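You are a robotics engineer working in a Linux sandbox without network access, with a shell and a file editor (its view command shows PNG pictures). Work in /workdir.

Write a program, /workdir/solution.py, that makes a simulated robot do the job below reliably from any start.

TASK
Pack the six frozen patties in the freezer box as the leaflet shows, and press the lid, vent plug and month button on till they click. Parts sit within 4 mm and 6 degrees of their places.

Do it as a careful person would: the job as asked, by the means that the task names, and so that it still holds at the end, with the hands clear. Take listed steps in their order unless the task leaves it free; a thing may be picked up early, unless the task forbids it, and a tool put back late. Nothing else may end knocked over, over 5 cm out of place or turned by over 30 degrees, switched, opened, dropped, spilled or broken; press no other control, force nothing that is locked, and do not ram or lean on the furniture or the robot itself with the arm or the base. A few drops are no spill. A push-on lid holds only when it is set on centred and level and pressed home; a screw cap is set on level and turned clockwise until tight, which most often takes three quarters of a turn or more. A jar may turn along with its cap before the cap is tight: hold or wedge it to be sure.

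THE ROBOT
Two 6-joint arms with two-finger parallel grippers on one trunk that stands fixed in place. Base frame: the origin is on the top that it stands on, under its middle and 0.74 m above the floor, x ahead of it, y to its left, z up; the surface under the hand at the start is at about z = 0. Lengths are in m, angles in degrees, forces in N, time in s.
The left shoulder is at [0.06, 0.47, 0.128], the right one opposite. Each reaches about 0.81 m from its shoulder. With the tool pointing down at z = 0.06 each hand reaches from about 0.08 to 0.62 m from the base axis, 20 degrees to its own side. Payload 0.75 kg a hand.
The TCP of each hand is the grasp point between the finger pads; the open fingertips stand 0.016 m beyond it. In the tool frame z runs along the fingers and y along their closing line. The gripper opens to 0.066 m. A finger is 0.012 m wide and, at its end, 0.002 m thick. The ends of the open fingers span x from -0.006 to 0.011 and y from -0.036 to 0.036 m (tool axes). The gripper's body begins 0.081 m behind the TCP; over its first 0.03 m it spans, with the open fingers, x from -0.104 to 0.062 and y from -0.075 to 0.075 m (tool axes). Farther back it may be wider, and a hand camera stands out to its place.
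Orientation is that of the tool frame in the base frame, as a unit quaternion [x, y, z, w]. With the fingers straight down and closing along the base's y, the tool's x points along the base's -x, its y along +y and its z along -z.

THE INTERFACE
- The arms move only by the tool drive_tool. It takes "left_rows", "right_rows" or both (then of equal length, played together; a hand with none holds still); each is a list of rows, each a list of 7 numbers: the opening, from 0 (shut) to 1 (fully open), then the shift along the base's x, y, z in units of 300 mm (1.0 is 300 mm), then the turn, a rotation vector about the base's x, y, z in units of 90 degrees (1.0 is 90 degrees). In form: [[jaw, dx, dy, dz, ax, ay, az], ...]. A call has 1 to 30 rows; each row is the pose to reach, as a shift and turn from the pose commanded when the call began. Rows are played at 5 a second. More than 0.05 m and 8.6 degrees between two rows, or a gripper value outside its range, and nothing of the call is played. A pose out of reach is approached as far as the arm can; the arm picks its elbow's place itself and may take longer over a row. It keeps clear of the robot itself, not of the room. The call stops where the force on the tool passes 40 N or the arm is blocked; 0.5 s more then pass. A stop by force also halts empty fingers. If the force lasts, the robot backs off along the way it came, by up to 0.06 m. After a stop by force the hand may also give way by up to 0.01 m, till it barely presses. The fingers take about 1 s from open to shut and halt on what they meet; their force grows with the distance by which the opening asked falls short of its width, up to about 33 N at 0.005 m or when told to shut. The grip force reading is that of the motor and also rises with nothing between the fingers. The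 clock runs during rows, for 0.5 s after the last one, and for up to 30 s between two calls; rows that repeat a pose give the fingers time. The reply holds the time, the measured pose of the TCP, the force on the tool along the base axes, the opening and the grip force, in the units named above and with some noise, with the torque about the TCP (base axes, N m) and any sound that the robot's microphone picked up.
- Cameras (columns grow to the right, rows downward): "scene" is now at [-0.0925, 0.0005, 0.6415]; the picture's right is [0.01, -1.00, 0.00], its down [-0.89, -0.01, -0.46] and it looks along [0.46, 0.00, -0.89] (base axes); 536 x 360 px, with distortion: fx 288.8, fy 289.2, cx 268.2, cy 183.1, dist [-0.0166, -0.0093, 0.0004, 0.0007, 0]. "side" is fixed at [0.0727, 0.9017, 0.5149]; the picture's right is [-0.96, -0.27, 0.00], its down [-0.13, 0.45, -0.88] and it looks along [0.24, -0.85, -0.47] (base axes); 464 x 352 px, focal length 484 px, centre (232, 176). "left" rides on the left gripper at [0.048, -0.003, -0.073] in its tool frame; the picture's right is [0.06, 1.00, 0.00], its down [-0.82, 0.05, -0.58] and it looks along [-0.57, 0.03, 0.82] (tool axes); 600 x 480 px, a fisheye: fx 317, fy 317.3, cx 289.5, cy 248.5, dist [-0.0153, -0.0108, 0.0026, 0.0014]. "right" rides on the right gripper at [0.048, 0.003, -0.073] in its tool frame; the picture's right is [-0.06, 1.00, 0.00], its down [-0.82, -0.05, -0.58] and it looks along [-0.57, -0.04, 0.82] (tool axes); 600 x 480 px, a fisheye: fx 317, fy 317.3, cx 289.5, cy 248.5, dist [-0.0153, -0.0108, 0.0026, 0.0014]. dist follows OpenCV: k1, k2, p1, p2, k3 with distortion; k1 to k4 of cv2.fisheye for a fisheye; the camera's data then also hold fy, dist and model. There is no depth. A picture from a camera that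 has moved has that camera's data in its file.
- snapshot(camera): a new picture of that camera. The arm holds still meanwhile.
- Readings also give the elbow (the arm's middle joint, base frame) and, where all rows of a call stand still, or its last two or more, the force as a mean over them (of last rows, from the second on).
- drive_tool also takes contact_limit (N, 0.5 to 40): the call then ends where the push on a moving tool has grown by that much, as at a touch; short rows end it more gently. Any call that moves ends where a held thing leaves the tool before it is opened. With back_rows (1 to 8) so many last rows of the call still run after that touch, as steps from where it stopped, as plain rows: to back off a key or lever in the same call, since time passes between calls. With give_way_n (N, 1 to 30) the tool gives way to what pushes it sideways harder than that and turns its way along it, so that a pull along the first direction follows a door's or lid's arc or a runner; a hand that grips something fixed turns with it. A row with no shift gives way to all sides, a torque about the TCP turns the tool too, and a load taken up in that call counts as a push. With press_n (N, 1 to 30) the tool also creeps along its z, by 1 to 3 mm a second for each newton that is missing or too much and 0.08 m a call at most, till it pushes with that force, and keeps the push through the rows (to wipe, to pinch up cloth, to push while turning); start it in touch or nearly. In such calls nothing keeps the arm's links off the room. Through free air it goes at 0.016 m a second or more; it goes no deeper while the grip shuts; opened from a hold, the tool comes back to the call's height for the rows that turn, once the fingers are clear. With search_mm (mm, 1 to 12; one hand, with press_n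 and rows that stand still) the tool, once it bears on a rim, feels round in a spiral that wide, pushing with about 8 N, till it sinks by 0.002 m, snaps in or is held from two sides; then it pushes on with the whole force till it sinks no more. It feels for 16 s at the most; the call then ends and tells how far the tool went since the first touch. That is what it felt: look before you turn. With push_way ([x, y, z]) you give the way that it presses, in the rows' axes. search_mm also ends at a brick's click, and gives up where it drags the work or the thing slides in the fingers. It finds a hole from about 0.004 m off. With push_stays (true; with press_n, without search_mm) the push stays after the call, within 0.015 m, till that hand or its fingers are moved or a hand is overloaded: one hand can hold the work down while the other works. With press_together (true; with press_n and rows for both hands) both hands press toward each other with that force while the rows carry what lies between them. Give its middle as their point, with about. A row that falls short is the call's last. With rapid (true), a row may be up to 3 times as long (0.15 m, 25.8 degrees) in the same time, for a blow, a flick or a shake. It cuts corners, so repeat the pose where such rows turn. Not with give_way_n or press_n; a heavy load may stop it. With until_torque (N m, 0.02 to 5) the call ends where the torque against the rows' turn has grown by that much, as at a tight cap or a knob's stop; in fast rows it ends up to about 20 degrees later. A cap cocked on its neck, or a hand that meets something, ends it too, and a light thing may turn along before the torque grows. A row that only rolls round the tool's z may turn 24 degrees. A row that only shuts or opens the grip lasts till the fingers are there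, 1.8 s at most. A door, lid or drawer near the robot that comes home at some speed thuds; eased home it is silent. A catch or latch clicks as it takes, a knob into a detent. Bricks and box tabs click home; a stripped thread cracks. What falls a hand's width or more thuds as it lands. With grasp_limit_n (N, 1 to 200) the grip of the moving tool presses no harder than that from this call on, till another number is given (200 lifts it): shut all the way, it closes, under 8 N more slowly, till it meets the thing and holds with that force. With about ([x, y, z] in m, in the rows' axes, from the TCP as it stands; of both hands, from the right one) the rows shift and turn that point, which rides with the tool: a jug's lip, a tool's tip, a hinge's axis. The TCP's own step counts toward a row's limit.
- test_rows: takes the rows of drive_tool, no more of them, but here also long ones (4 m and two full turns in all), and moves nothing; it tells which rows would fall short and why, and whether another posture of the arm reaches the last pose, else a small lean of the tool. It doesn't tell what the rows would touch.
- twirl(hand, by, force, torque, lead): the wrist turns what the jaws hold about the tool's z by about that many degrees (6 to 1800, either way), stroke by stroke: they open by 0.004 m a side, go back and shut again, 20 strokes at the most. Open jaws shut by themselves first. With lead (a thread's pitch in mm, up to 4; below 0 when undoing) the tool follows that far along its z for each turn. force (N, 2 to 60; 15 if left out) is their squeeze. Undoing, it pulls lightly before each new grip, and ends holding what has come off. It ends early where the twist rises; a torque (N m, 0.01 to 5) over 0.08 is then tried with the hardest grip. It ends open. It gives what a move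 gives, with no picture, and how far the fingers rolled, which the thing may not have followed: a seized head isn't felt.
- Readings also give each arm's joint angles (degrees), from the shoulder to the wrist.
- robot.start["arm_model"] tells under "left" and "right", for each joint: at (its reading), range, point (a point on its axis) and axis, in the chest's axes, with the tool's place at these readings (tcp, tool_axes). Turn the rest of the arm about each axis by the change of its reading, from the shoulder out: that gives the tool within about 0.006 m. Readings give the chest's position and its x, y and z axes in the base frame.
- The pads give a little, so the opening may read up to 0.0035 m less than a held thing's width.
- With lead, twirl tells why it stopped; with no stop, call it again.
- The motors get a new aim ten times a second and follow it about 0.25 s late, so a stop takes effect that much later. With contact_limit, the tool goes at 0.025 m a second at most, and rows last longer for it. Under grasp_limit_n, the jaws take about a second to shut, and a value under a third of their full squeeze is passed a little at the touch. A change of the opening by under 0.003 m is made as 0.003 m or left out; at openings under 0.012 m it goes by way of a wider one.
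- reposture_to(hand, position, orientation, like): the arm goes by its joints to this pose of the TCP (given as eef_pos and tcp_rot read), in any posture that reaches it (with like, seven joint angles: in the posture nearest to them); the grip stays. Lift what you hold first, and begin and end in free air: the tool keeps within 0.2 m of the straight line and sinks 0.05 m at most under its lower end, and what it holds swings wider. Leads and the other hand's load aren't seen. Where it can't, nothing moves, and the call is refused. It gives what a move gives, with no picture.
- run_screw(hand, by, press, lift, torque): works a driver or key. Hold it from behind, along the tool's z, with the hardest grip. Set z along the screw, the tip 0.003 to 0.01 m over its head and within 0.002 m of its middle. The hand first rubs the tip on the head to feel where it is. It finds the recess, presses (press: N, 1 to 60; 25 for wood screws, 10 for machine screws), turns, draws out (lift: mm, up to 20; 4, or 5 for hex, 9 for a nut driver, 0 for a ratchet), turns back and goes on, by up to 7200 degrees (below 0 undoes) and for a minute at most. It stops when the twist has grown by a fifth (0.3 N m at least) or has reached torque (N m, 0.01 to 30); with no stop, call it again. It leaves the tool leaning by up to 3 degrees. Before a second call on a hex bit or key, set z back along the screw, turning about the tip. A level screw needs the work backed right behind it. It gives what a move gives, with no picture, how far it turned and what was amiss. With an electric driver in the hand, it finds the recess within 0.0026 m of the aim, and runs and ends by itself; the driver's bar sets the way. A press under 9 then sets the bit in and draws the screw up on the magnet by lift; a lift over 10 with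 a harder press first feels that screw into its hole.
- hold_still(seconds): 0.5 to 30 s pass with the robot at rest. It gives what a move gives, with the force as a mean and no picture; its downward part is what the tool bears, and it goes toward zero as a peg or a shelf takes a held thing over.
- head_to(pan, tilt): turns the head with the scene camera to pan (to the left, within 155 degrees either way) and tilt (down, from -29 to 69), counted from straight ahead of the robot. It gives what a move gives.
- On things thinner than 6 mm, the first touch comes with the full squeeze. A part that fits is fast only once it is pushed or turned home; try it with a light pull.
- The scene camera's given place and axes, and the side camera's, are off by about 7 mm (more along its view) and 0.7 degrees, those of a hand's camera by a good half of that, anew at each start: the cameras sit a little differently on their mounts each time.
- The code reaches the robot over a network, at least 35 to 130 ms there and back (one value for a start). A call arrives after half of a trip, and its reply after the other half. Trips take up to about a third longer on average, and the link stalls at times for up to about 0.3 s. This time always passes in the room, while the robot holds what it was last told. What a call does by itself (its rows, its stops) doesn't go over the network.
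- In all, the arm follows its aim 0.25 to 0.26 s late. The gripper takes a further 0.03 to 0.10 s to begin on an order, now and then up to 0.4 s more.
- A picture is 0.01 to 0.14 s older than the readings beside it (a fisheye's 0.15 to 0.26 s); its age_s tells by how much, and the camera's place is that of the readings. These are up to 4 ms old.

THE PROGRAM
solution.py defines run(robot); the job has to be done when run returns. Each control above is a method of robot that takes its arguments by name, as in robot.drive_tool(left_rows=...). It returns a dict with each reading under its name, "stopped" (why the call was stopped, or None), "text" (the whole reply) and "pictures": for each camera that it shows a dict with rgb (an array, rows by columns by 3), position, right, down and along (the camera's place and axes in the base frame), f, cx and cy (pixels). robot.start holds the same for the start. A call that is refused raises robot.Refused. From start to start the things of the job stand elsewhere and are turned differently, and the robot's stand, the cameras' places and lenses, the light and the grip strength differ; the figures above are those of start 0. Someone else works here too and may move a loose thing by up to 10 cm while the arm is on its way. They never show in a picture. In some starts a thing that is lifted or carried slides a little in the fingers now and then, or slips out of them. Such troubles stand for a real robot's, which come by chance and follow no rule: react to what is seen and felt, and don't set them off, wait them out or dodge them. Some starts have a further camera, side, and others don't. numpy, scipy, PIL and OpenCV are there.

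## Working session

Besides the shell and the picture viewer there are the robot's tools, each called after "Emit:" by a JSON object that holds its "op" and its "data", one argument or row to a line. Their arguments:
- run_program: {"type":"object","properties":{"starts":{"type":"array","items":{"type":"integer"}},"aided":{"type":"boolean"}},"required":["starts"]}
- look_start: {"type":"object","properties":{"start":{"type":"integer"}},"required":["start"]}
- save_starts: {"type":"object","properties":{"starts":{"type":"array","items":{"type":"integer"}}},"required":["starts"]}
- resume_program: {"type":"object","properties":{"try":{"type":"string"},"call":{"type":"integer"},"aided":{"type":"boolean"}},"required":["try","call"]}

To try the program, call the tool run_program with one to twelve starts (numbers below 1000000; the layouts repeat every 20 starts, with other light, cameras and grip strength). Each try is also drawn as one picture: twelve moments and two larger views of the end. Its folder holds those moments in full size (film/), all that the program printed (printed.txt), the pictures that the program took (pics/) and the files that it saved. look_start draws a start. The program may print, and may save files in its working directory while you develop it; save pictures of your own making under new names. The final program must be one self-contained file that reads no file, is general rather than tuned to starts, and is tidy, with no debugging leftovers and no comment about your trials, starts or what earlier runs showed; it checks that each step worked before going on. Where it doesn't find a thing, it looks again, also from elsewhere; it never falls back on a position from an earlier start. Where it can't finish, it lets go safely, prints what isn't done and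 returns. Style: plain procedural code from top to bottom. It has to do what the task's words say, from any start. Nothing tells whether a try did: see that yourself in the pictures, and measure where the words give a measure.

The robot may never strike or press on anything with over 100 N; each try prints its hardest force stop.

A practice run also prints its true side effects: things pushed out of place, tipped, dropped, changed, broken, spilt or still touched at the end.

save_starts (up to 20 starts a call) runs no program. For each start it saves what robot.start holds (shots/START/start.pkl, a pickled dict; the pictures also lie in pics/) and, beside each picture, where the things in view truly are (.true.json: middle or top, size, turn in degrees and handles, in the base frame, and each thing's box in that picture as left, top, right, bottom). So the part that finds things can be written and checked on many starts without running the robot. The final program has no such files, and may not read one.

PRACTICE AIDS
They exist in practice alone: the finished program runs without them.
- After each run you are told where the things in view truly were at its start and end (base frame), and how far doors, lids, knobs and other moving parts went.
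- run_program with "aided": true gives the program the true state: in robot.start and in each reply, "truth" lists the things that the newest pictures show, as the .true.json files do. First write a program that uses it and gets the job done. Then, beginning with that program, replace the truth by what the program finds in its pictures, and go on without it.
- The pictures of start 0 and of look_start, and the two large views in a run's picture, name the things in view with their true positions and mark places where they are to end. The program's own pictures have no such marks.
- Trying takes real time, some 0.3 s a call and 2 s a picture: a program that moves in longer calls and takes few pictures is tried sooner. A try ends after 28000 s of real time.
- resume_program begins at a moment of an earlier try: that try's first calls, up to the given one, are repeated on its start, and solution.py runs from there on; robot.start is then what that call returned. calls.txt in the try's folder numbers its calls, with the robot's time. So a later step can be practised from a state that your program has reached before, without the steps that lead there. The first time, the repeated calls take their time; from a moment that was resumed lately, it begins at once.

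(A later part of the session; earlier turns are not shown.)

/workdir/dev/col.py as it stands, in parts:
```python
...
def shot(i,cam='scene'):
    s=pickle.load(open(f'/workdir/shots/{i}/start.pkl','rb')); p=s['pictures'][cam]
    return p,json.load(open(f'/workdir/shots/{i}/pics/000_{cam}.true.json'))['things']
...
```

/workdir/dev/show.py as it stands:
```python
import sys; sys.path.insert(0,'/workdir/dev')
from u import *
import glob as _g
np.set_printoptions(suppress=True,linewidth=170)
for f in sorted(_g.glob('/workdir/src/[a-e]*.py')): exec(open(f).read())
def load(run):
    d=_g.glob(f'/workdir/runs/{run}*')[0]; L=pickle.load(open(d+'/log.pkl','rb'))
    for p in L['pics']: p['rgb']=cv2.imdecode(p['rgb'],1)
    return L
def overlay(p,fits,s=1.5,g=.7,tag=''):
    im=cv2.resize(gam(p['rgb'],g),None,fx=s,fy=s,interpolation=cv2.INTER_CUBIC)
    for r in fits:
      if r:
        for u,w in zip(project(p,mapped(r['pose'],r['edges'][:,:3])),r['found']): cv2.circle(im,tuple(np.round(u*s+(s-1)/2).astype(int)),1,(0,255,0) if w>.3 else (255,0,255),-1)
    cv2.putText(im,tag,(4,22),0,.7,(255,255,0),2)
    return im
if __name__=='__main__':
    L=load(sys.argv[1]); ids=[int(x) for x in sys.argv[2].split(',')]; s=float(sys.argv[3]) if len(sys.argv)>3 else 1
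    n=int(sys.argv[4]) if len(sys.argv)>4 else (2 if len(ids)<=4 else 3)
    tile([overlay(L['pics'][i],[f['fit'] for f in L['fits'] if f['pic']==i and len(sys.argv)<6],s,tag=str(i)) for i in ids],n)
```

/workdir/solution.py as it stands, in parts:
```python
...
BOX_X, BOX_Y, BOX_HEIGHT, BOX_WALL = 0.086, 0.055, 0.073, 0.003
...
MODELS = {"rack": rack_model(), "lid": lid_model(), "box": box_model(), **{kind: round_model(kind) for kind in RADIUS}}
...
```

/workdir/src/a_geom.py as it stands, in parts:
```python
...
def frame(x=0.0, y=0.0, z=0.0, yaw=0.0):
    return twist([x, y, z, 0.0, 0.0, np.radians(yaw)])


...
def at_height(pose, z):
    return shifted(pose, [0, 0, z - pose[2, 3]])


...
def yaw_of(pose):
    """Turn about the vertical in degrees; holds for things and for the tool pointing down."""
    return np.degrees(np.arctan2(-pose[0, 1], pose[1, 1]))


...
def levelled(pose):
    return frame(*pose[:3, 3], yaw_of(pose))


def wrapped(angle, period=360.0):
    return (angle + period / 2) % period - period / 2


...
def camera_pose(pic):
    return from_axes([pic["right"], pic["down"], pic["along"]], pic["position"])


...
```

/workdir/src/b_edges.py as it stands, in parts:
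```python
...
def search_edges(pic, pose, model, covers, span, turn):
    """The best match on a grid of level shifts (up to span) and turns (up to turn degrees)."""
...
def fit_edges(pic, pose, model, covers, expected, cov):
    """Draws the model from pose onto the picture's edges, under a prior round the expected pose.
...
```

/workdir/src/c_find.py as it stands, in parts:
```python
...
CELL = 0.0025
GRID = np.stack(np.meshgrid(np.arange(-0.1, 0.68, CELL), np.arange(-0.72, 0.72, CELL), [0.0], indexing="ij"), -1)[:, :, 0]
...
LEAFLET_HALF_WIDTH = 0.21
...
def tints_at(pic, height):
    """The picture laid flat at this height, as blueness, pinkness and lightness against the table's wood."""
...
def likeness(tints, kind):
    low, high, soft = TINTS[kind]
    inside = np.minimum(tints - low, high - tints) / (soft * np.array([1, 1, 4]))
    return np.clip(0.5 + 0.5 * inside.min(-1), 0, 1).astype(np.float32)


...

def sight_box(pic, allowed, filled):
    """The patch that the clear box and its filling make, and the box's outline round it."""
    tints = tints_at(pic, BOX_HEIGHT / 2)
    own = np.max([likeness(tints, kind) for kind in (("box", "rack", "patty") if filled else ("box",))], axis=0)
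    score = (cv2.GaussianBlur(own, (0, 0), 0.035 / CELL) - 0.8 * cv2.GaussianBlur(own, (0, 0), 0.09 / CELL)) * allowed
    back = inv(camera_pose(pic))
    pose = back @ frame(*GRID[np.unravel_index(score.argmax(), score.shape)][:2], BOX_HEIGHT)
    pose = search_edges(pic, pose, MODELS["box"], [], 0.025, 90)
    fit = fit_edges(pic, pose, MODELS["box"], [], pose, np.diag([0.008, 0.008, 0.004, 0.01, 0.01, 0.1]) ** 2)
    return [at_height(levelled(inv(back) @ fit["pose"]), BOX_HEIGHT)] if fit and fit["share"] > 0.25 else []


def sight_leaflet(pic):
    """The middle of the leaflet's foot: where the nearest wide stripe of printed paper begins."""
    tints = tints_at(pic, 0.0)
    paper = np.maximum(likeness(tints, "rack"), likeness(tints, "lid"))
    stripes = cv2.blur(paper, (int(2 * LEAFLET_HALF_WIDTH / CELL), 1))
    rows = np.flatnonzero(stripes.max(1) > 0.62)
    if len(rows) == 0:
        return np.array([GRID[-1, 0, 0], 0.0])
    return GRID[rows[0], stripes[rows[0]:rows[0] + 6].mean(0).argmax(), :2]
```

```bash
cd /workdir; python3 - <<'E'
p='/workdir/src/c_find.py'; s=open(p).read()
a=s.index('def sight_box')
s=s[:a]+'''def sight_box(pic, allowed, filled):
    """Fits the box's outline round the likeliest patches of clear plastic and filling; the best fit comes first."""
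    tints = tints_at(pic, BOX_HEIGHT / 2)
    own = np.max([likeness(tints, kind) for kind in (("box", "rack", "patty") if filled else ("box",))], axis=0)
    score = (cv2.GaussianBlur(own, (0, 0), 0.035 / CELL) - 0.8 * cv2.GaussianBlur(own, (0, 0), 0.09 / CELL)) * allowed
    camera, found = camera_pose(pic), []
    for _ in range(2):
        peak = np.unravel_index(score.argmax(), score.shape)
        pose = search_edges(pic, inv(camera) @ frame(*GRID[peak][:2], BOX_HEIGHT), MODELS["box"], [], 0.04, 90)
        fit = fit_edges(pic, pose, MODELS["box"], [], pose, np.diag([0.008, 0.008, 0.004, 0.01, 0.01, 0.1]) ** 2)
        if fit and fit["share"] > 0.25:
            found.append((fit["share"] * score[peak], at_height(levelled(camera @ fit["pose"]), BOX_HEIGHT)))
        score = score * (norm(GRID - GRID[peak], axis=-1) > 0.1)
    return [pose for _, pose in sorted(found, key=lambda entry: -entry[0])]


def sight_leaflet(pic):
    """The middle of the leaflet's foot: where the nearest wide stretch of printed paper begins."""
    tints = tints_at(pic, 0.0)
    paper = np.maximum(likeness(tints, "rack"), likeness(tints, "lid"))
    stripes = cv2.blur(paper, (int(2 * LEAFLET_HALF_WIDTH / CELL), 1)) * (abs(GRID[..., 1]) < 0.25)
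    rows = np.flatnonzero(stripes.max(1) > 0.6)
    if len(rows) == 0:
        return np.array([GRID[-1, 0, 0], 0.0])
    return GRID[rows[0], stripes[rows[0]:rows[0] + 6].mean(0).argmax(), :2]
'''
open(p,'w').write(s)
E
cat > dev/det2.py <<'E'
from col import *
out=''
for i in range(int(sys.argv[1]),int(sys.argv[2])):
    p,T=shot(i); lf=sight_leaflet(p); t=[t for t in T if 'leaflet' in t['name']][0]
    allowed=(GRID[...,0]<lf[0])&(abs(GRID[...,1])<.35)&(GRID[...,0]>.05)
    b=[t for t in T if t['name']=='freezer box'][0]; B=sight_box(p,allowed,False)
    print(i,np.round((lf-t['centre'][:2]+[.0965,0])*1e3),'%.0f %.0f n%d'%(1e3*norm(B[0][:2,3]-b['centre'][:2]),wrapped(yaw_of(B[0])-b['yaw'],180),len(B)),end=' | ')
E
time (python3 dev/det2.py 0 20 > /tmp/a & python3 dev/det2.py 20 40 > /tmp/b; wait); cat /tmp/a /tmp/b
```

```text
0 [ 4. -0.] 7 0 n2 | 1 [31.  7.] 23 -0 n2 | 2 [11. 22.] 11 -1 n1 | 3 [-5.  2.] 3 -1 n2 | 4 [ 26. -20.] 23 -1 n2 | 5 [19. -0.] 12 -0 n2 | 6 [19. 10.] 15 -0 n2 | 7 [ 1. 12.] 10 2 n2 | 8 [ 6. 22.] 15 0 n2 | 9 [-14.   2.] 12 -0 n1 | 10 [ 6. 17.] 10 -0 n1 | 11 [17. 14.] 4 1 n2 | 12 [19. 27.] 9 2 n2 | 13 [  6. -25.] 17 1 n1 | 14 [44. 22.] 17 1 n2 | 15 [ 9. 12.] 13 -1 n1 | 16 [26. 15.] 13 -0 n1 | 17 [21. 22.] 16 -1 n2 | 18 [ 1. 12.] 6 1 n1 | 19 [14. 10.] 11 1 n1 | 20 [14. -0.] 8 -0 n2 | 21 [31.  7.] 22 0 n2 | 22 [4. 5.] 5 0 n1 | 23 [88. 37.] 6 0 n2 | 24 [-1.  5.] 3 1 n2 | 25 [-11.   2.] 7 0 n1 | 26 [ 6. 12.] 5 0 n2 | 27 [19. 10.] 9 1 n1 | 28 [6. 7.] 10 1 n2 | 29 [ 4. 10.] 7 -0 n2 | 30 [ 1. 12.] 11 0 n1 | 31 [-13.  14.] 14 -0 n2 | 32 [ -9. -28.] 11 -0 n1 | 33 [4. 7.] 4 -0 n2 | 34 [131.   0.] 7 -1 n2 | 35 [14.  7.] 9 -2 n1 | 36 [4. 5.] 5 -1 n2 | 37 [16.  2.] 14 -0 n2 | 38 [ 6. 25.] 15 1 n2 | 39 [14. 12.] 11 2 n1 | 
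real	1m6.425s
user	2m11.440s
sys	0m0.479s
```

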